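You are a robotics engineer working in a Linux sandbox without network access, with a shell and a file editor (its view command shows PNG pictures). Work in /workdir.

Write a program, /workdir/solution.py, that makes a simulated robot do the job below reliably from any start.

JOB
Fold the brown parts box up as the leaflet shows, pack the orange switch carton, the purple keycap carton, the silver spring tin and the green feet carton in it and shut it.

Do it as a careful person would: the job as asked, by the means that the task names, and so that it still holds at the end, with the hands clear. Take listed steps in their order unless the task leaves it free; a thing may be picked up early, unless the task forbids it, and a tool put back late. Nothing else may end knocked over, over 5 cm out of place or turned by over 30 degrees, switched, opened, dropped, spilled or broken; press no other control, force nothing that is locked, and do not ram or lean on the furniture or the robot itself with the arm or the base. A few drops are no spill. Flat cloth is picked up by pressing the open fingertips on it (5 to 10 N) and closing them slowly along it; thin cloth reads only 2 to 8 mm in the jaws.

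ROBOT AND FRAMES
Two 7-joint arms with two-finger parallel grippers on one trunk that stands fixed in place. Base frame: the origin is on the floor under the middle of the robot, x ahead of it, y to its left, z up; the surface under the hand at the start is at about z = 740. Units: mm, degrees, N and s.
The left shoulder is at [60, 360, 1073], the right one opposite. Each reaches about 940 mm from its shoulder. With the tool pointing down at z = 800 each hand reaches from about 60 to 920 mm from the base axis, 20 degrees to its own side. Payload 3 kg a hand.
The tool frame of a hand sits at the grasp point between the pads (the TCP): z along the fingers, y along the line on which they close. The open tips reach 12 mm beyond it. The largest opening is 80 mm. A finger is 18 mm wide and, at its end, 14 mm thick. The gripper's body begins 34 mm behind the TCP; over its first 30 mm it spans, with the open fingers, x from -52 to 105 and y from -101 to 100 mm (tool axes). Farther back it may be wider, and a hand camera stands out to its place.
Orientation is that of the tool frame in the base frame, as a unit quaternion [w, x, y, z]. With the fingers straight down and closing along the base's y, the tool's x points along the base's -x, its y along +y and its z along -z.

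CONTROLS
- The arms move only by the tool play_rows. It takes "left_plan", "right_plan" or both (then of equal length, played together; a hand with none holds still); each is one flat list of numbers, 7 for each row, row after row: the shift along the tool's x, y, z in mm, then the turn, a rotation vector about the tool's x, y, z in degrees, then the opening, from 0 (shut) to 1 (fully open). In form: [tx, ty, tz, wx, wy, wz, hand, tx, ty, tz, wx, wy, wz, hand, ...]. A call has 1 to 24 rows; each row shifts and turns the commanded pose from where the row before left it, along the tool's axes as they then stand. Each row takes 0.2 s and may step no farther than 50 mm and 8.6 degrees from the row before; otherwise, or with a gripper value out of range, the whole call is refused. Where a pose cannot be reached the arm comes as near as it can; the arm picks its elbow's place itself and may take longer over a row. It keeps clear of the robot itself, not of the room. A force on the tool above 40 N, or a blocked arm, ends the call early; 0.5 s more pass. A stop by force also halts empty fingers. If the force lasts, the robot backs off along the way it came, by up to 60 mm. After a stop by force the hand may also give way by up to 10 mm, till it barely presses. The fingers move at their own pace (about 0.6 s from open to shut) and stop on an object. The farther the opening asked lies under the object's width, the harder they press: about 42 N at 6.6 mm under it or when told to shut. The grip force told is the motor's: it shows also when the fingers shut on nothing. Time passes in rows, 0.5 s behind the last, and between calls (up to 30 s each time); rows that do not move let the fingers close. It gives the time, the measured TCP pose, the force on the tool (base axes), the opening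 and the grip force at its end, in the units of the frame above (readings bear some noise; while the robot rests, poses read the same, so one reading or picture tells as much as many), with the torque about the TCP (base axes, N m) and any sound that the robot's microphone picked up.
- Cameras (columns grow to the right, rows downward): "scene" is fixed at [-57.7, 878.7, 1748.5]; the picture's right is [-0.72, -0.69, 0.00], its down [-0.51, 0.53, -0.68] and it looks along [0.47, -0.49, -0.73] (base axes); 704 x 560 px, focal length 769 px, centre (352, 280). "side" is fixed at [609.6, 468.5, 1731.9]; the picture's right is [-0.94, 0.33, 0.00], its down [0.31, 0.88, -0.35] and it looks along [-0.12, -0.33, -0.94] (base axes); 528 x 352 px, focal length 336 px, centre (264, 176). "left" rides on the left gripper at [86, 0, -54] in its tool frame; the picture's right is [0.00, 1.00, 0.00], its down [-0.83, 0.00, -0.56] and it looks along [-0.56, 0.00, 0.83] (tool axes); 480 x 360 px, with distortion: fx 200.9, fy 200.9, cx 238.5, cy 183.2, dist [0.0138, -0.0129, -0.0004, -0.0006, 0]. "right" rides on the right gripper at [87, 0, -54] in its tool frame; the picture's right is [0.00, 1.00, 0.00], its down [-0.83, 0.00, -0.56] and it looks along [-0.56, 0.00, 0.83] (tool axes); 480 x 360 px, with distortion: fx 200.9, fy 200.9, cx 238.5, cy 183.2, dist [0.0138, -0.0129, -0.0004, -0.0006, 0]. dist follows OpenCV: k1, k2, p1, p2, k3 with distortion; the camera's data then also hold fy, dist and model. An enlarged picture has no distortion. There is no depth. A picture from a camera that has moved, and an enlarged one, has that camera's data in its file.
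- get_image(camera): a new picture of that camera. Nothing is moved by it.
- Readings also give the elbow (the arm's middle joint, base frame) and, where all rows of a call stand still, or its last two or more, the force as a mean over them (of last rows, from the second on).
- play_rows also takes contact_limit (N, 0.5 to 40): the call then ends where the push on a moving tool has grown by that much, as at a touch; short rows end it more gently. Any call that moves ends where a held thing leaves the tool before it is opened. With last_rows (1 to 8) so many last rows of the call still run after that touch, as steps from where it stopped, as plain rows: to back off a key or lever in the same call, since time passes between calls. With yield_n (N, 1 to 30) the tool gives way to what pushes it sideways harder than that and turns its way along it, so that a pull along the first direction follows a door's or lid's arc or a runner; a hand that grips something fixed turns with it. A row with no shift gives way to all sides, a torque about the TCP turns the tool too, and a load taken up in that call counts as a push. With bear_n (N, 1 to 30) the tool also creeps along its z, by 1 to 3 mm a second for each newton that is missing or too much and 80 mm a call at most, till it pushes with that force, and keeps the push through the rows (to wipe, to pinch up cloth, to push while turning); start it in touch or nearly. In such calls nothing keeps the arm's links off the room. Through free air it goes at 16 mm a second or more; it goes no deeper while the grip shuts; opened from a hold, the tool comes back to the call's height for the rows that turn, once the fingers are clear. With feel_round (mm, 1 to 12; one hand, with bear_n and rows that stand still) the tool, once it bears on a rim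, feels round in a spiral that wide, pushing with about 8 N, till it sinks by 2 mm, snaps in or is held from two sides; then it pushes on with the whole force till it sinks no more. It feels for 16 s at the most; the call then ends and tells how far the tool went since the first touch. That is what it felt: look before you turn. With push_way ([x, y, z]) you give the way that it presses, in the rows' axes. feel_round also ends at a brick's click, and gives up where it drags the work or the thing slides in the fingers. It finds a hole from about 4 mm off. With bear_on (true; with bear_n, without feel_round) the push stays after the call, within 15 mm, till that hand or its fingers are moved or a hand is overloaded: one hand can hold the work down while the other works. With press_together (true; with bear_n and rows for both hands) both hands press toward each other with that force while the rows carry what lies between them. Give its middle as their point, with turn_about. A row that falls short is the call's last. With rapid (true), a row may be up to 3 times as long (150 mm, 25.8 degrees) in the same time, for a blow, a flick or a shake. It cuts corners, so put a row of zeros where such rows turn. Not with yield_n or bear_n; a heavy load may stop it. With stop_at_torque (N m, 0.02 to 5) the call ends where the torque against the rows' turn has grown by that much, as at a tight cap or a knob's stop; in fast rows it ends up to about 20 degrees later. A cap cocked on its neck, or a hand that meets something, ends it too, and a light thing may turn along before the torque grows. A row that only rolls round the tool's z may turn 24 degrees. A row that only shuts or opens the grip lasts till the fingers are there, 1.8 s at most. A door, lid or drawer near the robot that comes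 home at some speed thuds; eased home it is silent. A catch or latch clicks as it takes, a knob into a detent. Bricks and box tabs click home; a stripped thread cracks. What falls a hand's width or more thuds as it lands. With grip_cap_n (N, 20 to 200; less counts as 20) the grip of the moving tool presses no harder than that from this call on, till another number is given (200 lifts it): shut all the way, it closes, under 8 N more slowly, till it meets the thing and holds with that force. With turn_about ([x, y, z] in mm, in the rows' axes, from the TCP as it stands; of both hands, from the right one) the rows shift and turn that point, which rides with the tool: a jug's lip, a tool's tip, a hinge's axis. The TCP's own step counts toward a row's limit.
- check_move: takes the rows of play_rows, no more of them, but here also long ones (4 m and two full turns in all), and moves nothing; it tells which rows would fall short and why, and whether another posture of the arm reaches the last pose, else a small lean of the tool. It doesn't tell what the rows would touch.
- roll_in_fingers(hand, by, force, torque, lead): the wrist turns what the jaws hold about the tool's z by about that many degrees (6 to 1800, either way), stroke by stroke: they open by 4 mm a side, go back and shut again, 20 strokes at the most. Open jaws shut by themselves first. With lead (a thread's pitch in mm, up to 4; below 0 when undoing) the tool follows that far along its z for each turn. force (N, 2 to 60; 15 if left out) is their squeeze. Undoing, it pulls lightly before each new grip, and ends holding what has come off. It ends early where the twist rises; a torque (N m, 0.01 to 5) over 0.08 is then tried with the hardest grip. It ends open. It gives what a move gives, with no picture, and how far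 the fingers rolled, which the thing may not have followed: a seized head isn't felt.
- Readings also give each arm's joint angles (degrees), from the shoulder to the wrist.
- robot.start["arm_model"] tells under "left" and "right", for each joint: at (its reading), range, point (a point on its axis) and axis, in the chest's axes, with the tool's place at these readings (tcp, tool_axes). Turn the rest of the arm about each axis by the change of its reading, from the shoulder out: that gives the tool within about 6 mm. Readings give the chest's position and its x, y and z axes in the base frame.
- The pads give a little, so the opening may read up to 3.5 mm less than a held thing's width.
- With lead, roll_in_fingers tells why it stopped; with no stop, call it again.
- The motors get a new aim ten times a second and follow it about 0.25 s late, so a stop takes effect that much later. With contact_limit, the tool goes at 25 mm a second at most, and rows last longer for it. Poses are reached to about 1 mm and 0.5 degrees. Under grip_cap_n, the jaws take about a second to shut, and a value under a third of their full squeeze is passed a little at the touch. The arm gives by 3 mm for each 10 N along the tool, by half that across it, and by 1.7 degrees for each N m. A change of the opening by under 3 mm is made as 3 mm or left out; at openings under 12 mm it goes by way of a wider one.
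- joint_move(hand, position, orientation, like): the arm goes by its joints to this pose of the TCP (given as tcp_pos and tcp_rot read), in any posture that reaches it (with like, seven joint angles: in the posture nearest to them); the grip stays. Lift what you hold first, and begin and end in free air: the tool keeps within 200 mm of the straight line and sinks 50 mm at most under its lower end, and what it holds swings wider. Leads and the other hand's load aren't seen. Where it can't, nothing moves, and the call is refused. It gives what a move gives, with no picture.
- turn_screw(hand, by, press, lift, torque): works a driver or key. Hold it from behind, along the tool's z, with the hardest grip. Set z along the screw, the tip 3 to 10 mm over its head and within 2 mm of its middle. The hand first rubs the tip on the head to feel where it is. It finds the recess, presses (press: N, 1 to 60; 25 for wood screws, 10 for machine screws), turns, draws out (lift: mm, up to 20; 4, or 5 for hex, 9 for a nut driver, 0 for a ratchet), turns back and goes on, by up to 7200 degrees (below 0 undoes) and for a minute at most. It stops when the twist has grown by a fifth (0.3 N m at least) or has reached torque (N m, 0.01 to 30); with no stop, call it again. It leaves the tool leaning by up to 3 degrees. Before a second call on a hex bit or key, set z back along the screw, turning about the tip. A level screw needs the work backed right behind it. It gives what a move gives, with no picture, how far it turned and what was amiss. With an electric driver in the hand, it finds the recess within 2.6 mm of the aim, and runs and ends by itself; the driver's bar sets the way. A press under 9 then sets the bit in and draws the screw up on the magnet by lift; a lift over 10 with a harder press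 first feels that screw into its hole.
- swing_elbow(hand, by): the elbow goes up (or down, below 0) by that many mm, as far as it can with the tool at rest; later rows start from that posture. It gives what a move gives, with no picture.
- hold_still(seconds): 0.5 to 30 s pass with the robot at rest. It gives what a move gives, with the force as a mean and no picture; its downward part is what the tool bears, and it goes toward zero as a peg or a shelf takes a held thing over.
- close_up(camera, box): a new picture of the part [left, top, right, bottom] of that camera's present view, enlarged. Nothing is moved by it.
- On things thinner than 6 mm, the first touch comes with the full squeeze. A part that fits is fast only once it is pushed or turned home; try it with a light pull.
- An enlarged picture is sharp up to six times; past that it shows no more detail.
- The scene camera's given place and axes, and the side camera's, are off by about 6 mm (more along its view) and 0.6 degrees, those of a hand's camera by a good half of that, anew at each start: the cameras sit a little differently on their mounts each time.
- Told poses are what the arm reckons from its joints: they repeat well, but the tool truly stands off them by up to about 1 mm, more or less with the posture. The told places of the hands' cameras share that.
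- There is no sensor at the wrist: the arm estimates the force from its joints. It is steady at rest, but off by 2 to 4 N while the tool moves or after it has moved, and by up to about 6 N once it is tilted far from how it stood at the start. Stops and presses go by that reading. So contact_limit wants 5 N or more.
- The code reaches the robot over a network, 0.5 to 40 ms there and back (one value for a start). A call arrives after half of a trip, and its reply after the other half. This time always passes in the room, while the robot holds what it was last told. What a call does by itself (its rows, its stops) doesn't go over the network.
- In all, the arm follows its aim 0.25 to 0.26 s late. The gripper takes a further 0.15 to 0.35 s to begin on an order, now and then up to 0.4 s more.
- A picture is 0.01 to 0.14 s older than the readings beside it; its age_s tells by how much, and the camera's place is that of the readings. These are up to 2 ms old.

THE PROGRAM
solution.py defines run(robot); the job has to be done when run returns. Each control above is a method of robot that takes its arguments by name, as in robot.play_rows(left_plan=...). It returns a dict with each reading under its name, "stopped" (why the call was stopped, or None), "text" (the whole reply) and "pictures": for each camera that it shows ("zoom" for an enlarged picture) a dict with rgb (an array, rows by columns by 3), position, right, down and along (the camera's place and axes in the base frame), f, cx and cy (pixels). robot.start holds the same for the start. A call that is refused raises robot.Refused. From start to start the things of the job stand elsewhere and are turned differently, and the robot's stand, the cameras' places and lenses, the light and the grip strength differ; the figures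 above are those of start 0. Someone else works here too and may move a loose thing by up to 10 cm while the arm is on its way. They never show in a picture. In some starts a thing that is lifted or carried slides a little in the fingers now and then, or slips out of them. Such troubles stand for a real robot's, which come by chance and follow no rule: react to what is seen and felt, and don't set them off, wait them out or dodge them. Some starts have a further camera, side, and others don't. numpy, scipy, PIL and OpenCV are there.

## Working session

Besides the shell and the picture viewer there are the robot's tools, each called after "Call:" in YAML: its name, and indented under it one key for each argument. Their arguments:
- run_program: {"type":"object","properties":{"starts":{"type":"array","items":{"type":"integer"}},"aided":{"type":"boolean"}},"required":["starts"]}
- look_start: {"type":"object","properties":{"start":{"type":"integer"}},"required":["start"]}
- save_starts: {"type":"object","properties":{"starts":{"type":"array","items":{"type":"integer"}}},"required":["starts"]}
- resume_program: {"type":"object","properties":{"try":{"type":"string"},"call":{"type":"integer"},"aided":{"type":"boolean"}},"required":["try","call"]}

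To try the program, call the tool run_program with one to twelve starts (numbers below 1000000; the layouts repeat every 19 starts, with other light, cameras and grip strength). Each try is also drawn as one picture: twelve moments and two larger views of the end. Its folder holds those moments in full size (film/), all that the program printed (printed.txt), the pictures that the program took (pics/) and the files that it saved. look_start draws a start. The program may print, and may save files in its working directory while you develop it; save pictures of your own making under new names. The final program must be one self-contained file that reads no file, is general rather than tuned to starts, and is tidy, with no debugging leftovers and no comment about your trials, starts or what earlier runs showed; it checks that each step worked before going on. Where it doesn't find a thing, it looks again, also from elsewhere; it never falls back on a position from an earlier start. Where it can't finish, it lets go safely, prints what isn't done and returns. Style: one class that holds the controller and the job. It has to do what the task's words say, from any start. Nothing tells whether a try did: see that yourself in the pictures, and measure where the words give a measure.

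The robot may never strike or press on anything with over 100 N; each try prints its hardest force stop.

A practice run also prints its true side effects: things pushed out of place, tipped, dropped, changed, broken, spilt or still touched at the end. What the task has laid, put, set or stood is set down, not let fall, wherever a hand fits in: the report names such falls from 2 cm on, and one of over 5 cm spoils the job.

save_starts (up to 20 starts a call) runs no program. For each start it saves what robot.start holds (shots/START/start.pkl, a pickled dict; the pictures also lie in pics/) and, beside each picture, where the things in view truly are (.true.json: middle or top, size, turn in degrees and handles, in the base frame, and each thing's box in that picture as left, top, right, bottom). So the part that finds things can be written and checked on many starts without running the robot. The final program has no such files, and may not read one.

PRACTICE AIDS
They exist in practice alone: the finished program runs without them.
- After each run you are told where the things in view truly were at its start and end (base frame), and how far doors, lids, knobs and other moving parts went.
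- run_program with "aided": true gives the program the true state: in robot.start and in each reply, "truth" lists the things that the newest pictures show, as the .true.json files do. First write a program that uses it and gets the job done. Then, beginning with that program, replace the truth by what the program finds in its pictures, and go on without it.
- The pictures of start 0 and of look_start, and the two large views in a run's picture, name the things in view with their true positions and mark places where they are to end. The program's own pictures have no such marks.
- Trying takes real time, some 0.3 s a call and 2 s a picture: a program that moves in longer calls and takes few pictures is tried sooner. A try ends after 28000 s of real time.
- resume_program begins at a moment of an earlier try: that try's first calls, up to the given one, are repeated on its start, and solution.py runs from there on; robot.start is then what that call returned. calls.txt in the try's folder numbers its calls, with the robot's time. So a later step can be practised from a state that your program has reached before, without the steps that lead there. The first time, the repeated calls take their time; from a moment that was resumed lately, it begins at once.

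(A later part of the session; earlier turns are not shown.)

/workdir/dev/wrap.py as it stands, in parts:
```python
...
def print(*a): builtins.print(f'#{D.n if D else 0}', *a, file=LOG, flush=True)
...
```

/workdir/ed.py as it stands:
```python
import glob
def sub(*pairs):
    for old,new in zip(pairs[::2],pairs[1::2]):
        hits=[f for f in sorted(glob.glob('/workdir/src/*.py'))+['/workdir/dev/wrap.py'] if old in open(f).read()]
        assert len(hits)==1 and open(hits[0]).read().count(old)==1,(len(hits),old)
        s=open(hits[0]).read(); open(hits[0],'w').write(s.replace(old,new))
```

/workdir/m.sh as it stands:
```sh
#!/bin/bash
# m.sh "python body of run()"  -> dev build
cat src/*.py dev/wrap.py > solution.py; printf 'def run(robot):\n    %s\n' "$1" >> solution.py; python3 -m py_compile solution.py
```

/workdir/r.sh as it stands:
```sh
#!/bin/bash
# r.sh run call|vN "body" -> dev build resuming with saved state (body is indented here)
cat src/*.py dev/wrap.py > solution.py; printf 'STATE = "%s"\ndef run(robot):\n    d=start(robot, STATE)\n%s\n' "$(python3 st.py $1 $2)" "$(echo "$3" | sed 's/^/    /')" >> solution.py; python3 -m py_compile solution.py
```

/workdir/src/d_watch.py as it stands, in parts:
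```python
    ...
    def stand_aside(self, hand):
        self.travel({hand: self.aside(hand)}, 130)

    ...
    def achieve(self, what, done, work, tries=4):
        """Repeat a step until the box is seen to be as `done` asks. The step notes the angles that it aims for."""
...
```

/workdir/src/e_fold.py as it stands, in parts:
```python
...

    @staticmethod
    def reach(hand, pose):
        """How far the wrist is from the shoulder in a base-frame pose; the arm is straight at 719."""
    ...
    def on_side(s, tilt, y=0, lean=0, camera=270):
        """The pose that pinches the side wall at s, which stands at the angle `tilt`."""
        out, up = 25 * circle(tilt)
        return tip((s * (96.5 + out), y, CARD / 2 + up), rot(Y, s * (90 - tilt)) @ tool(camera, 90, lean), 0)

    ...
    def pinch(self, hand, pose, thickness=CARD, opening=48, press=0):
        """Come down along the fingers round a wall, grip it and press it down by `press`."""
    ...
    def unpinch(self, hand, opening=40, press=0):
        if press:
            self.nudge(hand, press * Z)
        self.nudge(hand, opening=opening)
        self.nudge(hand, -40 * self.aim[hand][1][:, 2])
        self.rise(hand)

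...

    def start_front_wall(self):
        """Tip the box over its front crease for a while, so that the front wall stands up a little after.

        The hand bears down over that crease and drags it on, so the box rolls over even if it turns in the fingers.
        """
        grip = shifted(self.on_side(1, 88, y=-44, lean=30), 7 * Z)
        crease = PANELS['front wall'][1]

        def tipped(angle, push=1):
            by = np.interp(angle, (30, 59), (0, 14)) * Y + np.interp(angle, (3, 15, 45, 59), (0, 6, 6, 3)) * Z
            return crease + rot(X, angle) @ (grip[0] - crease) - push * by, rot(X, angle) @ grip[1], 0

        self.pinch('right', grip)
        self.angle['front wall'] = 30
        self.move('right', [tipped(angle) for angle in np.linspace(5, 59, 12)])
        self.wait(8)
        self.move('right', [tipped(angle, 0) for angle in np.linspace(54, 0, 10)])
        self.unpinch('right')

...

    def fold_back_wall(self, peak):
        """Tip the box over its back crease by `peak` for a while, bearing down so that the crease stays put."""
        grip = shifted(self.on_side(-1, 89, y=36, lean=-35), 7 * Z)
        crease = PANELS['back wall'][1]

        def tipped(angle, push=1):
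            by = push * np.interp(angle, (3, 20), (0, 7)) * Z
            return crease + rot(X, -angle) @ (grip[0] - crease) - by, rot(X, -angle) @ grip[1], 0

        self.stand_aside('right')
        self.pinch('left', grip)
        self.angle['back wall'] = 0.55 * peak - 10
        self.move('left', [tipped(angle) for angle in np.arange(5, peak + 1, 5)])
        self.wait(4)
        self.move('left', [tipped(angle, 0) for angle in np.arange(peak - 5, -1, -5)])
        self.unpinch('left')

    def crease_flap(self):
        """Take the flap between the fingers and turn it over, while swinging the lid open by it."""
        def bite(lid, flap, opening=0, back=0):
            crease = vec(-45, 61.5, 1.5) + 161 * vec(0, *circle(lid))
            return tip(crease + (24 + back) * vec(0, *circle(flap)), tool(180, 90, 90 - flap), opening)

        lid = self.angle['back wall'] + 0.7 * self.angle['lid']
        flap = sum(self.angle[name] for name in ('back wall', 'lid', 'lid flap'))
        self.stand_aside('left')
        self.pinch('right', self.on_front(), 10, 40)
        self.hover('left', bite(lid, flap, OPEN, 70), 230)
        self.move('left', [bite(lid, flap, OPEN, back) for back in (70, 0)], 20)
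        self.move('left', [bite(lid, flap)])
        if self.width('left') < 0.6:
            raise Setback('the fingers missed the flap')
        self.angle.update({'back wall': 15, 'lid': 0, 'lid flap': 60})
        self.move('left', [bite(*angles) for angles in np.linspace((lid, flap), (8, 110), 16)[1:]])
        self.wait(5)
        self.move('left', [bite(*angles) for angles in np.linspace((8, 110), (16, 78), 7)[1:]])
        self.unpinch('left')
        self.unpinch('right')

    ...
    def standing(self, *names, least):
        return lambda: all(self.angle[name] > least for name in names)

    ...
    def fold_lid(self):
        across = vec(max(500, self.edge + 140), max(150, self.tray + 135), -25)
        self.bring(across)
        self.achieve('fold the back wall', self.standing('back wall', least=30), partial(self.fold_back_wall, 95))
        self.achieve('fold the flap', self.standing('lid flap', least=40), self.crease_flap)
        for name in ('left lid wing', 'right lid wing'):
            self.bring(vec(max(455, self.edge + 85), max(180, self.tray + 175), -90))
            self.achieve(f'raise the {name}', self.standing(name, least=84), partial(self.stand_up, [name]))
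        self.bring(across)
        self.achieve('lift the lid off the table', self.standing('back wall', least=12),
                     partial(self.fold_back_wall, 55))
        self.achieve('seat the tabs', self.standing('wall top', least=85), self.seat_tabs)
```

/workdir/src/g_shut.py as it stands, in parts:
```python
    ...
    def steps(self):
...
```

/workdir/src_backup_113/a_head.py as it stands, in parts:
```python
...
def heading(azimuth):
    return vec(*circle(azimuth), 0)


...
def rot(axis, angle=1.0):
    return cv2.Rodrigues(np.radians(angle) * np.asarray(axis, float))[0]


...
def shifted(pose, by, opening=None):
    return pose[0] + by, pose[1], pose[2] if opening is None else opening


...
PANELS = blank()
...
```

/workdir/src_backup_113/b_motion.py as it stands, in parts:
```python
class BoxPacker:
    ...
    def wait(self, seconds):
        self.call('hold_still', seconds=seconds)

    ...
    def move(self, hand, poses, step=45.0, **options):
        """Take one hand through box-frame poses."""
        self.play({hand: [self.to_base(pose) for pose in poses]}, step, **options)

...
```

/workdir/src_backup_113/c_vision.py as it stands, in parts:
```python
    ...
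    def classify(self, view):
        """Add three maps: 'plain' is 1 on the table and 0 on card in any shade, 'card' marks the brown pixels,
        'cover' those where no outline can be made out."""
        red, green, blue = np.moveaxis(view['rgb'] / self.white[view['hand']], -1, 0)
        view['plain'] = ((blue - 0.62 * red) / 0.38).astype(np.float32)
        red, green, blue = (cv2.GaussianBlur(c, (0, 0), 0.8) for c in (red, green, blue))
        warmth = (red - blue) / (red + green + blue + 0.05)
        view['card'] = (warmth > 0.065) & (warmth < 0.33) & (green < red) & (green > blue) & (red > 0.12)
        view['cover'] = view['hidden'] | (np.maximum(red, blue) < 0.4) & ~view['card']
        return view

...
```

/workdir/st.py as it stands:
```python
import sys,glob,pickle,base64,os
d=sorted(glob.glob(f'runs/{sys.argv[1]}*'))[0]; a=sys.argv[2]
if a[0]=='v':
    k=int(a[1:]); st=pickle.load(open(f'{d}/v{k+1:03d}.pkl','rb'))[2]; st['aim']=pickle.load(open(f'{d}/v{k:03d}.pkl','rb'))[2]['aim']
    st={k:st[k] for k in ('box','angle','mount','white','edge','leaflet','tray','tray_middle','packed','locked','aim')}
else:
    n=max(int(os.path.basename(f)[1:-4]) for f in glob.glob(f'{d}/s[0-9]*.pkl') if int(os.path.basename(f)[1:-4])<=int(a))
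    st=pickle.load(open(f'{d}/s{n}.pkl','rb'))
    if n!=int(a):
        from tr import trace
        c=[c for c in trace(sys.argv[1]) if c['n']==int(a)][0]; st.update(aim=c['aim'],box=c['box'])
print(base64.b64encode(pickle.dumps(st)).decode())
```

```bash
cd /workdir && (PYTHONPATH=$PYTHONPATH:. python3 tmp/q4.py 0.065,0.09,0.105 097 > tmp/q4a.txt &  PYTHONPATH=$PYTHONPATH:. python3 tmp/q4.py 0.065,0.09,0.105 104 106 > tmp/q4b.txt; wait); grep -v 'front wall [23][0-9] .* front wall [23][0-9] ' tmp/q4a.txt | tail -25;  grep -v 'front wall [23][0-9] .* front wall [23][0-9] ' tmp/q4b.txt | tail -25
```

```text
097_start135 47 | 1 inner wall -5 d0.8 | 1 inner wall -15 d0.7 | 1 inner wall -19 d0.8
097_start135 59 | 1 left lid wing 7 d0.3 | 1 left lid wing 8 d0.3 | 1 left lid wing 8 d0.3
097_start135 111 | 1 back wall 81 d1.1 | 1 back wall 81 d1.1 | 1 back wall 81 d1.1
097_start164 47 | 1 right lid wing 4 d1.2 | 1 right lid wing 8 d1.2 | 1 right lid wing 8 d1.2
097_start164 55 | 1 back wall 8 d0.8 | 1 back wall 6 d0.8 | 1 back wall 9 d0.8
097_start164 101 | 1 back wall 81 d1.8 | 1 back wall 81 d1.7 | 1 back wall 81 d1.7
097_start184 55 | 1 back wall 6 d2.3 | 1 back wall 9 d2.3 | 1 back wall 9 d2.3
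097_start184 95 | 1 back wall 80 d1.1 | 1 back wall 80 d1.1 | 1 back wall 81 d1.1
097_start19 11 | 1 left side 81 d0.6 | 1 left side 81 d0.6 | 1 left side 81 d0.6
097_start19 55 | 1 back wall 7 d1.1 | 1 back wall 8 d1.2 | 1 back wall 8 d1.2
097_start19 95 | 1 back wall 81 d1.3 | 1 back wall 81 d1.3 | 1 back wall 81 d1.2
097_start193 11 | 1 left side 83 d2.1 | 1 left side 83 d2.1 | 1 left side 83 d2.1
097_start193 55 | 1 back wall 15 d0.9 | 1 back wall 9 d1.0 | 1 back wall 10 d0.9
097_start193 113 | 1 back wall 78 d1.5 | 1 back wall 78 d1.5 | 1 back wall 79 d1.5
097_start39 55 | 1 back wall 8 d0.2 | 1 back wall 8 d0.2 | 1 back wall 8 d0.2
097_start39 95 | 1 back wall 80 d0.1 | 1 back wall 80 d0.1 | 1 back wall 80 d0.2
097_start64 59 | 1 back wall 10 d0.4 | 1 back wall 10 d0.4 | 1 back wall 10 d0.4
097_start64 99 | 1 back wall 78 d0.9 | 1 back wall 78 d0.9 | 1 back wall 78 d1.0
097_start90 39 | 1 wall top 72 d0.6 | 1 wall top 54 d0.3 | 1 wall top 65 d0.5
097_start90 43 | 1 inner wall -25 d0.8 | 1 inner wall -16 d0.9 | 1 inner wall -25 d0.9
097_start90 47 | 1 inner wall -27 d0.9 | 1 wall top 6 d0.6 | 1 wall top 8 d0.6
097_start90 51 | 1 wall top 5 d0.8 | 1 inner wall -29 d1.0 | 1 inner wall -26 d1.0
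0.065 98 good 98.0 mean err 17.04 >7 34 pos 0.96
0.09 98 good 98.0 mean err 17.04 >7 38 pos 0.96
0.105 98 good 98.0 mean err 17.6 >7 41 pos 0.96
104_start2005 99 | 1 back wall 81 d1.1 | 1 back wall 81 d1.2 | 1 back wall 81 d1.1
104_start2006 11 | 1 right side 82 d1.2 | 1 right side 82 d1.2 | 1 right side 82 d1.2
104_start2006 43 | 1 left lid wing 3 d0.7 | 1 left lid wing 3 d0.7 | 1 left lid wing 7 d0.7
104_start2006 55 | 1 back wall 5 d0.9 | 1 back wall 8 d0.9 | 1 back wall 7 d0.8
104_start2006 99 | 1 back wall 80 d0.8 | 1 back wall 80 d0.7 | 1 back wall 80 d0.8
104_start2007 11 | 1 left side 83 d1.5 | 1 left side 83 d1.5 | 1 left side 83 d1.5
104_start2007 105 | 1 back wall 80 d0.9 | 1 back wall 80 d0.9 | 1 back wall 81 d1.0
104_start2008 55 | 1 back wall 8 d1.4 | 1 back wall 10 d1.2 | 1 back wall 7 d1.4
104_start2008 99 | 1 back wall 79 d0.9 | 1 back wall 79 d0.8 | 1 back wall 79 d0.8
104_start2009 99 | 1 back wall 80 d0.3 | 1 back wall 80 d0.3 | 1 back wall 80 d0.3
104_start2010 55 | 1 back wall 10 d1.3 | 1 back wall 10 d1.3 | 1 back wall 10 d1.3
104_start2010 99 | 1 back wall 80 d1.0 | 1 back wall 80 d1.0 | 1 back wall 80 d1.0
104_start2011 35 | 1 front wall 8 d0.5 | 1 front wall 8 d0.5 | 1 front wall 8 d0.5
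104_start2011 39 | 1 front wall 18 d0.6 | 1 front wall 18 d0.6 | 1 front wall 18 d0.6
104_start2011 107 | 1 back wall 81 d1.1 | 1 back wall 81 d1.1 | 1 back wall 81 d1.1
104_start2012 43 | 1 left lid wing 6 d0.4 | 1 left lid wing 6 d0.5 | 1 left lid wing 8 d0.4
104_start2012 55 | 1 back wall 10 d1.4 | 1 back wall 10 d1.4 | 1 back wall 11 d1.5
104_start2013 15 | 1 left side 82 d1.0 | 1 left side 82 d1.0 | 1 left side 82 d1.0
104_start2013 115 | 1 back wall 82 d1.2 | 1 back wall 82 d1.2 | 1 back wall 82 d1.2
106_start3017 15 | 1 left side 81 d0.7 | 1 left side 81 d0.8 | 1 left side 81 d0.8
106_start3017 59 | 1 back wall 8 d0.2 | 1 back wall 7 d0.2 | 1 back wall 6 d0.2
106_start3017 103 | 1 back wall 81 d0.1 | 1 back wall 81 d0.1 | 1 back wall 81 d0.1
0.065 111 good 111.0 mean err 15.68 >7 29 pos 0.84
0.09 111 good 111.0 mean err 16.14 >7 31 pos 0.83
0.105 111 good 111.0 mean err 16.31 >7 31 pos 0.84
```

```bash
cd /workdir
python3 - <<'EOF'
from ed import sub
sub("(warmth > 0.065) & (warmth < 0.33)","(warmth > 0.095) & (warmth < 0.33)")
s=open('src/e_fold.py').read()
a=s.index("    def start_front_wall(self):"); b=s.index("    @staticmethod\n    def astride")
s=s[:a]+'''    def rock(self, hand, grip, wall, peak, rest):
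        """Tip the box over the crease of a long wall by `peak` for a while; the wall then springs back to `rest`.

        The hand bears down over that crease and drags it on, so the box rolls over even if it turns in the fingers.
        """
        _, crease, azimuth, _ = PANELS[wall]
        grip = shifted(grip, 7 * Z)

        def tipped(t, push=1):
            R = rot(heading(azimuth + 90), t * peak)
            drag, press = np.interp(t, (0.5, 1), (0, 14)), np.interp(t, (0.05, 0.25, 0.75, 1), (0, 6, 6, 3))
            return crease + R @ (grip[0] - crease) + push * (drag * heading(azimuth) - press * Z), R @ grip[1], 0

        way = np.linspace(0, 1, round(peak / 5) + 1)
        self.pinch(hand, grip)
        self.angle[wall] = rest
        self.move(hand, [tipped(t) for t in way[1:]])
        self.wait(8)
        self.move(hand, [tipped(t, 0) for t in way[-2::-1]])
        self.unpinch(hand)

    def start_front_wall(self):
        self.rock('right', self.on_side(1, 88, y=-44, lean=30), 'front wall', 59, 30)

'''+s[b:]
a=s.index("    def fold_back_wall(self, peak):"); b=s.index("    def crease_flap(self):")
s=s[:a]+'''    def fold_back_wall(self):
        self.stand_aside('right')
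        self.rock('left', self.on_side(-1, 89, y=36, lean=-35), 'back wall', 90, 42)

'''+s[b:]
s=s.replace("partial(self.fold_back_wall, 95))","self.fold_back_wall)")
s=s.replace("""        self.achieve('lift the lid off the table', self.standing('back wall', least=12),
                     partial(self.fold_back_wall, 55))
""","")
open('src/e_fold.py','w').write(s)
EOF
./r.sh 114_start3018 255 "with suppress(Impasse):
    verb(('back wall','lid'),('scene','left')); globals().update(BOX=1)
    d.untouched=False; d.fold_back_wall(); d.inspect(['back wall'])"; sed -n '/def fold_lid/,$p' src/e_fold.py
```

```text
    def fold_lid(self):
        across = vec(max(500, self.edge + 140), max(150, self.tray + 135), -25)
        self.bring(across)
        self.achieve('fold the back wall', self.standing('back wall', least=30), self.fold_back_wall)
        self.achieve('fold the flap', self.standing('lid flap', least=40), self.crease_flap)
        for name in ('left lid wing', 'right lid wing'):
            self.bring(vec(max(455, self.edge + 85), max(180, self.tray + 175), -90))
            self.achieve(f'raise the {name}', self.standing(name, least=84), partial(self.stand_up, [name]))
        self.bring(across)
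        self.achieve('seat the tabs', self.standing('wall top', least=85), self.seat_tabs)
```

Call:
resume_program:
  try: "114_start3018"
  call: 255
  aided: true

```text
start 3018: the program ran to its end; ended at 486 s after 39 calls; force stops 0; side effects: none; picture: runs/119_start3018/film.png
truly, at the start (base frame, mm): brown parts box middle [435.0, 203.0, 741.0], turned -80.0 degrees; orange switch carton middle [447.0, -159.0, 754.0], turned 101.0 degrees; brown parts box inside top [436.0, 204.0, 743.0], turned -80.0 degrees; purple keycap carton middle [508.0, -54.0, 753.0], turned 94.0 degrees; silver spring tin middle [522.0, -153.0, 753.0], turned 98.0 degrees; green feet carton middle [432.0, -60.0, 753.0], turned 104.0 degrees; brown parts box left lid wing middle [584.0, 340.0, 741.0], turned to 0.0 degrees (shut 90.0, open 0.0); brown parts box left back ear middle [499.0, 337.0, 741.0], turned to 0.0 degrees (shut 90.0, open 0.0); brown parts box lid middle [600.0, 231.0, 741.0], turned to -0.0 degrees (shut 90.0, open 0.0); brown parts box back wall middle [520.0, 218.0, 741.0], turned to -0.0 degrees (shut 90.0, open 0.0); brown parts box lid flap middle [675.0, 244.0, 741.0], turned to 0.0 degrees (shut 90.0, open 0.0); brown parts box left side middle [415.0, 323.0, 741.0], turned to 0.0 degrees (shut 90.0, open 0.0); brown parts box right lid wing middle [621.0, 123.0, 741.0], turned to 0.0 degrees (shut 90.0, open 0.0); brown parts box right back ear middle [539.0, 98.0, 741.0], turned to 0.0 degrees (shut 90.0, open 0.0); brown parts box left front ear middle [328.0, 308.0, 741.0], turned to -0.0 degrees (shut 90.0, open 0.0); brown parts box front wall middle [350.0, 189.0, 741.0], turned to -0.0 degrees (shut 90.0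, open 0.0)
truly, at the end (base frame, mm): brown parts box middle [499.0, 150.0, 741.0], turned -25.0 degrees; orange switch carton middle [447.0, -159.0, 754.0], turned 101.0 degrees; brown parts box inside top [500.0, 151.0, 743.0], turned -25.0 degrees; purple keycap carton middle [508.0, -54.0, 753.0], turned 94.0 degrees; silver spring tin middle [522.0, -153.0, 753.0], turned 98.0 degrees; green feet carton middle [432.0, -60.0, 753.0], turned 104.0 degrees; brown parts box lid flap middle [584.0, 335.0, 856.0], turned to 0.0 degrees (shut 90.0, open 0.0); brown parts box left lid wing middle [460.0, 328.0, 810.0], turned to 0.5 degrees (shut 90.0, open 0.0); brown parts box lid middle [559.0, 280.0, 808.0], turned to -0.2 degrees (shut 90.0, open 0.0); brown parts box wall top middle [475.0, 96.0, 791.0], turned to 83.4 degrees (shut 90.0, open 0.0); brown parts box front wall middle [473.0, 93.0, 766.0], turned to 89.4 degrees (shut 90.0, open 0.0); brown parts box inner wall middle [476.0, 100.0, 767.0], turned to 95.7 degrees (shut 90.0, open 0.0); brown parts box right side middle [587.0, 109.0, 766.0], turned to 88.9 degrees (shut 90.0, open 0.0); blue order tray middle [478.0, -109.0, 746.0], turned 98.0 degrees; brown parts box right lid wing middle [660.0, 237.0, 810.0], turned to 0.1 degrees (shut 90.0, open 0.0); brown parts box left back ear middle [461.0, 233.0, 766.0], turned to 85.3 degrees (shut 90.0, open 0.0)
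truly, parts that move: brown parts box left lid wing turns from 90 (shut) to 0 (open) degrees: 0 at the start, 0 to 0.5 on the way, 0.5 at the end; brown parts box left back ear turns from 90 (shut) to 0 (open) degrees: 0 at the start, 0 to 89.2 on the way, 85.3 at the end; brown parts box lid turns from 90 (shut) to 0 (open) degrees: -0 at the start, -0.2 to 0.3 on the way, -0.2 at the end; brown parts box back wall turns from 90 (shut) to 0 (open) degrees: -0 at the start, -0.1 to 85.1 on the way, 39 at the end; brown parts box lid flap turns from 90 (shut) to 0 (open) degrees: 0 at the start, 0 to 0 on the way, 0 at the end; brown parts box left side turns from 90 (shut) to 0 (open) degrees: 0 at the start, 0 to 89.3 on the way, 89.2 at the end; brown parts box right lid wing turns from 90 (shut) to 0 (open) degrees: 0 at the start, 0 to 0.1 on the way, 0.1 at the end; brown parts box right back ear turns from 90 (shut) to 0 (open) degrees: 0 at the start, 0 to 89.2 on the way, 85.1 at the end
```

```bash
cd /workdir && cat runs/119_start3018/log.txt; python3 tr.py 119 1 40
```

```text
#1 r [  79.7 -291.5  218.4] lag [-0.4 -0.4  0.2] 80.0 bw=-0.1 lid=0.1  [501 151 742 -25   0]
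#3 l [-97.4  15.9  78.2] lag [-0.  -0.3  0. ] 47.8 bw=-0.1 lid=0.1  [501 151 742 -25   0]
#4 l [-96.9  36.   33.5] lag [ 0.1  0.3 -0.6] 47.8 bw=-0.1 lid=0.1  [501 151 742 -25   0]
#5 l [-96.9  36.   33.5] lag [ 0.1  0.2 -0.5] 2.9 bw=0.0 lid=0.0  [501 151 742 -25   0]
#5   pinch l 2.9 [ 0.1  0.2 -0.5]
#6 l [-96.9 107.5  24. ] lag [0.7 0.2 2.6] 2.9 bw=84.8 lid=0.1  [533 220 803 -25  85]
#8 l [-96.9  36.   33.5] lag [-0.9 -0.   1.2] 2.9 bw=39.9 lid=0.3  [499 150 745 -25   2]
#9 l [-96.9  36.   33.5] lag [-0.9 -0.2  0.3] 39.8 bw=39.0 lid=-0.2  [499 150 741 -25   0]
#10 l [-97.5  13.1  66.3] lag [-0.9 -0.1 -0.3] 39.8 bw=39.0 lid=-0.2  [499 150 741 -25   0]
#11 l [-97.5  13.1  78.2] lag [-1.1 -0.1 -0.2] 39.8 bw=39.0 lid=-0.2  [499 150 741 -25   0]
#13 l [-78.9 214.4 218.4] lag [-1.3 -0.8  0.1] 79.8 lid=-0.2  [499 150 741 -25   0]
#13 r [  78.9 -124.4  218.4] lag [-0.6 -0.   0.8] 80.0 lid=-0.2  [499 150 741 -25   0]
#17 v2 insp [499,150,-24]  fw=89 wt=83 iw=96 lbe=85 rs=89
#1 stand_aside r4 [80 -291 218] lag[-0.4 -0.4 0.2] w80.1 F[-0 0 0]
#2 hover l24 [-96 31 89] lag[0.1 0.2 -0.3] w47.8 F[1 2 -0]
#3 hover l2 [-97 16 78] lag[-0 -0.3 0] w47.8 F[1 0 0]
#4 pinch l3 [-97 36 33] lag[0.1 0.3 -0.6] w47.8 F[1 -0 0]
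#5 pinch l1 [-97 36 33] lag[0.1 0.2 -0.5] w2.9 F[1 -1 0]
#6 rock l18 [-97 107 24] lag[0.7 0.2 2.6] w2.9 F[1 -1 6]
#7 wait hold_still
#8 rock l18 [-97 36 33] lag[-0.9 -0 1.2] w2.9 F[-2 1 3]
#9 unpinch l1 [-97 36 33] lag[-0.9 -0.2 0.3] w39.8 F[-2 1 2]
#10 unpinch l1 [-98 13 66] lag[-0.9 -0.1 -0.3] w39.8 F[1 -2 -1]
#11 rise l1 [-98 13 78] lag[-1.1 -0.1 -0.2] w39.8 F[2 -1 -1]
#12 look l24 [-81 191 207] lag[-0.5 -0.4 0.2] w79.8 F[-1 0 0] r24 [79 -124 218] lag[-0.4 0.1 0.7] w80.1 F[0 1 0]
#13 look l3 [-79 214 218] lag[-1.3 -0.8 0.1] w79.8 F[-0 -2 -0] r3 [79 -124 218] lag[-0.6 -0 0.8] w80.1 F[-0 1 1]
#16 settle joint_move
#17 settle joint_move
```

```bash
cd /workdir && python3 - <<'EOF'
from ed import sub
sub("'back wall', 90, 42)","'back wall', 92, 40)")
EOF
cat > tmp/body.txt <<'EOF'
with suppress(Impasse):
    for what, step in d.steps()[2:]: step()
    print('DONE')
EOF
./r.sh 114_start3018 255 "$(cat tmp/body.txt)"
```

```text
(no output)
```

Call:
resume_program:
  try: "114_start3018"
  call: 255
  aided: true

```text
start 3018: the program ran to its end; ended at 979 s after 350 calls; force stops 0; side effects: none; picture: runs/120_start3018/film.png
truly, at the start (base frame, mm): brown parts box middle [435.0, 203.0, 741.0], turned -80.0 degrees; orange switch carton middle [447.0, -159.0, 754.0], turned 101.0 degrees; brown parts box inside top [436.0, 204.0, 743.0], turned -80.0 degrees; purple keycap carton middle [508.0, -54.0, 753.0], turned 94.0 degrees; silver spring tin middle [522.0, -153.0, 753.0], turned 98.0 degrees; green feet carton middle [432.0, -60.0, 753.0], turned 104.0 degrees; brown parts box left lid wing middle [584.0, 340.0, 741.0], turned to 0.0 degrees (shut 90.0, open 0.0); brown parts box left back ear middle [499.0, 337.0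, 741.0], turned to 0.0 degrees (shut 90.0, open 0.0); brown parts box lid middle [600.0, 231.0, 741.0], turned to -0.0 degrees (shut 90.0, open 0.0); brown parts box back wall middle [520.0, 218.0, 741.0], turned to -0.0 degrees (shut 90.0, open 0.0); brown parts box lid flap middle [675.0, 244.0, 741.0], turned to 0.0 degrees (shut 90.0, open 0.0); brown parts box left side middle [415.0, 323.0, 741.0], turned to 0.0 degrees (shut 90.0, open 0.0); brown parts box right lid wing middle [621.0, 123.0, 741.0], turned to 0.0 degrees (shut 90.0, open 0.0); brown parts box right back ear middle [539.0, 98.0, 741.0], turned to 0.0 degrees (shut 90.0, open 0.0); brown parts box left front ear middle [328.0, 308.0, 741.0], turned to -0.0 degrees (shut 90.0, open 0.0); brown parts box front wall middle [350.0, 189.0, 741.0], turned to -0.0 degrees (shut 90.0, open 0.0)
truly, at the end (base frame, mm): brown parts box middle [503.0, 140.0, 741.0], turned -24.0 degrees; silver spring tin middle [560.0, 112.0, 752.0], turned 99.0 degrees; brown parts box wall top middle [479.0, 87.0, 791.0], turned to 89.5 degrees (shut 90.0, open 0.0); brown parts box front wall middle [478.0, 84.0, 766.0], turned to 89.4 degrees (shut 90.0, open 0.0); brown parts box inner wall middle [481.0, 90.0, 766.0], turned to 89.6 degrees (shut 90.0, open 0.0); brown parts box lid flap middle [483.0, 94.0, 766.0], turned to 84.8 degrees (shut 90.0, open 0.0); brown parts box lid middle [506.0, 147.0, 788.0], turned to 94.8 degrees (shut 90.0, open 0.0); brown parts box right lid wing middle [589.0, 107.0, 770.0], turned to 89.4 degrees (shut 90.0, open 0.0); brown parts box right side middle [591.0, 101.0, 766.0], turned to 89.7 degrees (shut 90.0, open 0.0); blue order tray middle [478.0, -109.0, 746.0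], turned 98.0 degrees; brown parts box left back ear middle [464.0, 222.0, 766.0], turned to 89.4 degrees (shut 90.0, open 0.0); brown parts box right back ear middle [590.0, 165.0, 766.0], turned to 89.4 degrees (shut 90.0, open 0.0); brown parts box back wall middle [529.0, 197.0, 766.0], turned to 87.6 degrees (shut 90.0, open 0.0); brown parts box left lid wing middle [421.0, 182.0, 770.0], turned to 90.1 degrees (shut 90.0, open 0.0); brown parts box left side middle [415.0, 179.0, 766.0], turned to 89.7 degrees (shut 90.0, open 0.0); yellow duster middle [593.0, 707.0, 767.0], its own corners [[610.0, 665.0, 745.0], [708.0, 703.0, 745.0], [633.0, 642.0, 745.0], [479.0, 713.0, 741.0]], 25% lying open
truly, parts that move: brown parts box left lid wing turns from 90 (shut) to 0 (open) degrees: 0 at the start, 0 to 153.1 on the way, 90.1 at the end; brown parts box left back ear turns from 90 (shut) to 0 (open) degrees: 0 at the start, 0 to 90.1 on the way, 89.4 at the end; brown parts box lid turns from 90 (shut) to 0 (open) degrees: -0 at the start, -0.7 to 95.2 on the way, 94.8 at the end; brown parts box back wall turns from 90 (shut) to 0 (open) degrees: -0 at the start, -0.1 to 90.5 on the way, 87.6 at the end; brown parts box lid flap turns from 90 (shut) to 0 (open) degrees: 0 at the start, 0 to 128.6 on the way, 84.8 at the end; brown parts box left side turns from 90 (shut) to 0 (open) degrees: 0 at the start, 0 to 89.7 on the way, 89.7 at the end; brown parts box right lid wing turns from 90 (shut) to 0 (open) degrees: 0 at the start, 0 to 151.9 on the way, 89.4 at the end; brown parts box right back ear turns from 90 (shut) to 0 (open) degrees: 0 at the start, 0 to 90 on the way, 89.4 at the end
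```

```bash
cd /workdir && cat runs/120_start3018/log.txt
```

```text
#19 v4 ftbw [499,150,-25]  fw=89 wt=83 iw=96 bw=-0/40 ls=89 lfe=90 lbe=85 rs=89 rbe=85
#42 v8 ftf [499,150,-25]  bw=17 lf=58 rfe=90
#59 v12 stbip [456,185,-90] 
#69   lift l llw 270 0 182
#101 v16 rtllw [457,185,-90]  llw=90
#143 v20 rtrlw [458,186,-90]  rlw=90
#160 v24 stbip [500,151,-25] 
#176 v28 stt [500,151,-25]  wt=89 iw=90
#195 pack the orange switch carton: stopped in row 4 (right hand): the held thing left the tool; the commanded pose is now the measured one
#350 v74 stl [503,140,-24]  bw=20/89 lid=95/89 lf=85/90
#350 DONE
```

```bash
cd /workdir
./m.sh "start(robot).do_job()"; cat lg.sh; cat tmp/arms4.py | head -80
```

```text
#!/bin/bash
for d in $(ls -d runs/* | sort -t/ -k2 -n | tail -${1:-1}); do echo "== $d"; cut -c1-${2:-150} $d/log.txt | tr '\n' '|' | sed 's/  */ /g'; echo; tail -3 $d/printed.txt | cut -c1-200; done
import sys; sys.path.insert(0,'tmp')
from arms import *
from scipy.spatial.transform import Rotation
def spheres(W,a6,up,F,z):
    c=[(W+30*a6,60),(W+82*a6,50),(W+220*up,60),(W+180*up+52*a6,40),(W+140*up+80*a6,27),(W+100*up+87*a6,27),(W+55*up+95*a6,27),
       (F-35*z,47),(F+15*z,47),(W-15*a6,45),(F+70*z,45)]
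    return np.array([p for p,_ in c]),np.array([r for _,r in c])
def true_s(h,r):
    P,A=fk(h,r[h+'_joint angles']); z=-A[6]; k=-1 if h=='left' else 1
    return spheres(P[4],k*A[5],-A[4] if (P[3]-P[4])@A[4]<0 else A[4],P[7]-207*z,z)
def pred_s(h,r):
    w,*xyz=r[h+'_tcp_rot']; R=Rotation.from_quat([*xyz,w]).as_matrix(); p=np.array(r[h+'_tcp_pos']); z=R[:,2]
    F=p-207*z; sh=np.array([60,360*(1 if h=='left' else -1),1073]); u=sh-F; u-=z*(u@z); u/=np.linalg.norm(u); k=-1 if h=='left' else 1
    W=F+88*u; a=k*np.cross(u,z)*-1; up=(u-z)/2**.5
    return spheres(W,a,up,F,z)
def gap(a,b):
    D=np.linalg.norm(a[0][:,None]-b[0],axis=2)-a[1][:,None]-b[1]; return D.min(),np.unravel_index(D.argmin(),D.shape)
if __name__=='__main__':
  for d in sorted(sum((glob.glob(f'runs/{p}*') for p in sys.argv[1:]),[])):
    if not os.path.exists(d+'/trace.pkl'): continue
    out=[]
    for c in trace(d[5:]):
        r=c['reply']
        if 'left_elbow' not in r or c['control']=='get_image': continue
        L,R=true_s('left',r),true_s('right',r); g,w=gap(L,R)
        out.append((g,c['n'],c['who'][0],w,gap(L,pred_s('right',r))[0],gap(pred_s('left',r),pred_s('right',r))[0]))
    out.sort(); seen=[]; s=''
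    for o in out:
        if all(abs(o[1]-n)>25 for n in seen):
            seen.append(o[1]); s+=f' | {o[0]:.0f} #{o[1]} {o[2][:4]} {o[3][0]}-{o[3][1]} p{o[4]:.0f},{o[5]:.0f}'
        if len(seen)==4: break
    if out and out[0][0]<100: print(d[5:].replace('start',''),int(d.split('start')[1])%19,s)
```

Call:
run_program:
  starts: [5000,5001,5002,5003,5004,5005,5006,5007,5008,5009]
  aided: true

```text
start 5000: the program ran to its end; ended at 993 s after 599 calls; force stops 0; side effects: none; picture: runs/121_start5000/film.png
truly, at the start (base frame, mm): brown parts box middle [557.0, 257.0, 741.0], turned -7.0 degrees; orange switch carton middle [426.0, -259.0, 754.0], turned 150.0 degrees; brown parts box inside top [557.0, 259.0, 743.0], turned -7.0 degrees; purple keycap carton middle [388.0, -143.0, 753.0], turned 143.0 degrees; silver spring tin middle [472.0, -198.0, 753.0], turned 147.0 degrees; green feet carton middle [342.0, -204.0, 753.0], turned 153.0 degrees; brown parts box front wall middle [547.0, 171.0, 741.0], turned to -0.0 degrees (shut 90.0, open 0.0); brown parts box wall top middle [543.0, 143.0, 741.0], turned to -0.0 degrees (shut 90.0, open 0.0); brown parts box back wall middle [567.0, 343.0, 741.0], turned to -0.0 degrees (shut 90.0, open 0.0); brown parts box left side middle [436.0, 271.0, 741.0], turned to 0.0 degrees (shut 90.0, open 0.0); brown parts box right side middle [677.0, 243.0, 741.0], turned to 0.0 degrees (shut 90.0, open 0.0); brown parts box inner wall middle [540.0, 116.0, 741.0], turned to -0.0 degrees (shut 90.0, open 0.0); brown parts box left front ear middle [426.0, 184.0, 741.0], turned to -0.0 degrees (shut 90.0, open 0.0); brown parts box right front ear middle [667.0, 156.0, 741.0],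 turned to -0.0 degrees (shut 90.0, open 0.0); brown parts box left back ear middle [447.0, 356.0, 741.0], turned to 0.0 degrees (shut 90.0, open 0.0); brown parts box right back ear middle [687.0, 328.0, 741.0], turned to 0.0 degrees (shut 90.0, open 0.0)
truly, at the end (base frame, mm): orange switch carton middle [516.0, 169.0, 753.0], turned -24.0 degrees; brown parts box inside top [505.0, 146.0, 743.0], turned -24.0 degrees; purple keycap carton middle [497.0, 126.0, 752.0], turned 156.0 degrees; silver spring tin middle [562.0, 117.0, 752.0], turned 147.0 degrees; green feet carton middle [446.0, 171.0, 752.0], turned 66.0 degrees; brown parts box wall top middle [481.0, 91.0, 791.0], turned to 87.3 degrees (shut 90.0, open 0.0); brown parts box right front ear middle [543.0, 64.0, 766.0], turned to 89.6 degrees (shut 90.0, open 0.0); brown parts box front wall middle [480.0, 88.0, 766.0], turned to 89.4 degrees (shut 90.0, open 0.0); brown parts box inner wall middle [483.0, 95.0, 767.0], turned to 91.9 degrees (shut 90.0, open 0.0); brown parts box lid flap middle [484.0, 99.0, 765.0], turned to 84.4 degrees (shut 90.0, open 0.0); brown parts box lid middle [507.0, 151.0, 788.0], turned to 95.3 degrees (shut 90.0, open 0.0); brown parts box right lid wing middle [591.0, 112.0, 770.0], turned to 89.7 degrees (shut 90.0, open 0.0); brown parts box right side middle [593.0, 106.0, 766.0], turned to 89.8 degrees (shut 90.0, open 0.0); brown parts box left front ear middle [419.0, 118.0, 766.0], turned to 89.6 degrees (shut 90.0, open 0.0); brown parts box left back ear middle [465.0, 226.0, 766.0], turned to 89.5 degrees (shut 90.0, open 0.0); brown parts box back wall middle [530.0, 202.0, 766.0], turned to 87.6 degrees (shut 90.0, open 0.0)
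truly, parts that move: brown parts box front wall turns from 90 (shut) to 0 (open) degrees: -0 at the start, -0 to 91.2 on the way, 89.4 at the end; brown parts box wall top turns from 90 (shut) to 0 (open) degrees: -0 at the start, -0 to 89.9 on the way, 87.3 at the end; brown parts box back wall turns from 90 (shut) to 0 (open) degrees: -0 at the start, -1 to 90.8 on the way, 87.6 at the end; brown parts box left side turns from 90 (shut) to 0 (open) degrees: 0 at the start, 0 to 136.8 on the way, 89.8 at the end; brown parts box right side turns from 90 (shut) to 0 (open) degrees: 0 at the start, 0 to 137.7 on the way, 89.8 at the end; brown parts box inner wall turns from 90 (shut) to 0 (open) degrees: -0 at the start, -0 to 109.9 on the way, 91.9 at the end; brown parts box left front ear turns from 90 (shut) to 0 (open) degrees: -0 at the start, -4.8 to 144.4 on the way, 89.6 at the end; brown parts box right front ear turns from 90 (shut) to 0 (open) degrees: -0 at the start, -6.6 to 144.7 on the way, 89.6 at the end

start 5001: the program ran to its end; ended at 960 s after 597 calls; force stops 0; side effects: none; picture: runs/121_start5001/film.png
truly, at the start (base frame, mm): brown parts box middle [554.0, 134.0, 741.0], turned -78.0 degrees; orange switch carton middle [437.0, -211.0, 754.0], turned 50.0 degrees; brown parts box inside top [556.0, 134.0, 743.0], turned -78.0 degrees; purple keycap carton middle [558.0, -193.0, 753.0], turned 43.0 degrees; silver spring tin middle [490.0, -266.0, 753.0], turned 47.0 degrees; green feet carton middle [505.0, -137.0, 753.0], turned 53.0 degrees; blue order tray middle [496.0, -204.0, 746.0], turned 47.0 degrees; teal t-shirt middle [529.0, -536.0, 786.0], its own corners (two of the hem, then the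 upper outer ends) [[627.0, -579.0, 742.0], [595.0, -560.0, 741.0], [626.0, -496.0, 770.0], [625.0, -510.0, 744.0]], the middle of its top edge [470.0, -515.0, 819.0], 12% lying open; brown parts box back wall middle [639.0, 151.0, 741.0], turned to -0.0 degrees (shut 90.0, open 0.0); brown parts box left back ear middle [614.0, 270.0, 741.0], turned to 0.0 degrees (shut 90.0, open 0.0); brown parts box left side middle [530.0, 253.0, 741.0], turned to 0.0 degrees (shut 90.0, open 0.0); brown parts box lid middle [718.0, 167.0, 741.0], turned to -0.0 degrees (shut 90.0, open 0.0); brown parts box left lid wing middle [699.0, 276.0, 741.0], turned to 0.0 degrees (shut 90.0, open 0.0); brown parts box front wall middle [470.0, 117.0, 741.0], turned to -0.0 degrees (shut 90.0, open 0.0); brown parts box left front ear middle [444.0, 235.0, 741.0], turned to -0.0 degrees (shut 90.0, open 0.0); brown parts box wall top middle [442.0, 111.0, 741.0], turned to -0.0 degrees (shut 90.0, open 0.0)
truly, at the end (base frame, mm): brown parts box middle [499.0, 147.0, 741.0], turned -24.0 degrees; orange switch carton middle [510.0, 172.0, 753.0], turned -24.0 degrees; brown parts box inside top [500.0, 149.0, 743.0], turned -24.0 degrees; purple keycap carton middle [491.0, 128.0, 752.0], turned -25.0 degrees; silver spring tin middle [557.0, 119.0, 752.0], turned 52.0 degrees; green feet carton middle [440.0, 174.0, 752.0], turned -114.0 degrees; brown parts box wall top middle [475.0, 94.0, 791.0], turned to 86.6 degrees (shut 90.0, open 0.0); brown parts box right front ear middle [537.0, 67.0, 766.0], turned to 89.6 degrees (shut 90.0, open 0.0); brown parts box front wall middle [474.0, 91.0, 766.0], turned to 89.4 degrees (shut 90.0, open 0.0); brown parts box inner wall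 middle [477.0, 97.0, 767.0], turned to 92.6 degrees (shut 90.0, open 0.0); brown parts box lid flap middle [479.0, 102.0, 765.0], turned to 84.4 degrees (shut 90.0, open 0.0); brown parts box lid middle [502.0, 154.0, 788.0], turned to 95.3 degrees (shut 90.0, open 0.0); brown parts box right lid wing middle [585.0, 114.0, 770.0], turned to 90.1 degrees (shut 90.0, open 0.0); brown parts box right side middle [587.0, 108.0, 766.0], turned to 89.8 degrees (shut 90.0, open 0.0); brown parts box left front ear middle [414.0, 122.0, 766.0], turned to 89.6 degrees (shut 90.0, open 0.0); brown parts box left back ear middle [460.0, 229.0, 766.0], turned to 89.5 degrees (shut 90.0, open 0.0)
truly, parts that move: brown parts box back wall turns from 90 (shut) to 0 (open) degrees: -0 at the start, -1 to 90.9 on the way, 87.6 at the end; brown parts box left back ear turns from 90 (shut) to 0 (open) degrees: 0 at the start, -10.8 to 145.2 on the way, 89.5 at the end; brown parts box left side turns from 90 (shut) to 0 (open) degrees: 0 at the start, 0 to 139.8 on the way, 89.8 at the end; brown parts box lid turns from 90 (shut) to 0 (open) degrees: -0 at the start, -0.8 to 95.3 on the way, 95.3 at the end; brown parts box left lid wing turns from 90 (shut) to 0 (open) degrees: 0 at the start, 0 to 154.1 on the way, 90.8 at the end; brown parts box front wall turns from 90 (shut) to 0 (open) degrees: -0 at the start, -0 to 91.2 on the way, 89.4 at the end; brown parts box left front ear turns from 90 (shut) to 0 (open) degrees: -0 at the start, -10.9 to 144.5 on the way, 89.6 at the end; brown parts box wall top turns from 90 (shut) to 0 (open) degrees: -0 at the start, -0 to 91 on the way, 86.6 at the end

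start 5002: the program ran to its end; ended at 1006 s after 610 calls; force stops 0; side effects: none; picture: runs/121_start5002/film.png
truly, at the start (base frame, mm): brown parts box middle [642.0, 201.0, 741.0], turned -47.0 degrees; orange switch carton middle [608.0, -155.0, 754.0], turned -15.0 degrees; brown parts box inside top [643.0, 203.0, 743.0], turned -47.0 degrees; purple keycap carton middle [675.0, -257.0, 753.0], turned -22.0 degrees; silver spring tin middle [580.0, -226.0, 753.0], turned -18.0 degrees; green feet carton middle [703.0, -186.0, 753.0], turned -12.0 degrees; blue order tray middle [639.0, -205.0, 746.0], turned -18.0 degrees; brown parts box front wall middle [578.0, 143.0, 741.0], turned to -0.0 degrees (shut 90.0, open 0.0); brown parts box wall top middle [558.0, 124.0, 741.0], turned to -0.0 degrees (shut 90.0, open 0.0); brown parts box back wall middle [705.0, 260.0, 741.0], turned to -0.0 degrees (shut 90.0, open 0.0); brown parts box inner wall middle [538.0, 105.0, 741.0], turned to -0.0 degrees (shut 90.0, open 0.0); brown parts box right side middle [724.0, 113.0, 741.0], turned to 0.0 degrees (shut 90.0, open 0.0); brown parts box left side middle [559.0, 290.0, 741.0], turned to 0.0 degrees (shut 90.0, open 0.0); brown parts box right front ear middle [660.0, 53.0, 741.0], turned to -0.0 degrees (shut 90.0, open 0.0); brown parts box left front ear middle [495.0, 231.0, 741.0], turned to -0.0 degrees (shut 90.0, open 0.0); brown parts box right back ear middle [787.0, 171.0, 741.0], turned to 0.0 degrees (shut 90.0, open 0.0)
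truly, at the end (base frame, mm): brown parts box middle [478.0, 31.0, 741.0], turned -23.0 degrees; orange switch carton middle [494.0, 68.0, 753.0], turned 158.0 degrees; brown parts box inside top [479.0, 33.0, 743.0], turned -23.0 degrees; purple keycap carton middle [475.0, 23.0, 752.0], turned -22.0 degrees; silver spring tin middle [543.0, 20.0, 752.0], turned -16.0 degrees; green feet carton middle [426.0, 68.0, 752.0], turned -114.0 degrees; brown parts box lid flap middle [551.0, 200.0, 864.0], turned to 57.5 degrees (shut 90.0, open 0.0); brown parts box right lid wing middle [616.0, 118.0, 823.0], turned to 91.1 degrees (shut 90.0, open 0.0); brown parts box lid middle [535.0, 163.0, 808.0], turned to 3.8 degrees (shut 90.0, open 0.0); brown parts box left lid wing middle [447.0, 191.0, 823.0], turned to 91.1 degrees (shut 90.0, open 0.0); brown parts box right back ear middle [566.0, 59.0, 766.0], turned to 86.2 degrees (shut 90.0, open 0.0); brown parts box back wall middle [510.0, 106.0, 756.0], turned to 36.8 degrees (shut 90.0, open 0.0); brown parts box right side middle [567.0, -7.0, 766.0], turned to 89.1 degrees (shut 90.0, open 0.0); brown parts box left back ear middle [438.0, 114.0, 766.0], turned to 85.1 degrees (shut 90.0, open 0.0); brown parts box wall top middle [455.0, -23.0, 791.0], turned to 89.1 degrees (shut 90.0, open 0.0); yellow duster middle [743.0, 657.0, 767.0], its own corners [[760.0, 615.0, 745.0], [858.0, 653.0, 745.0], [783.0, 592.0, 745.0], [629.0, 663.0, 741.0]], 25% lying open
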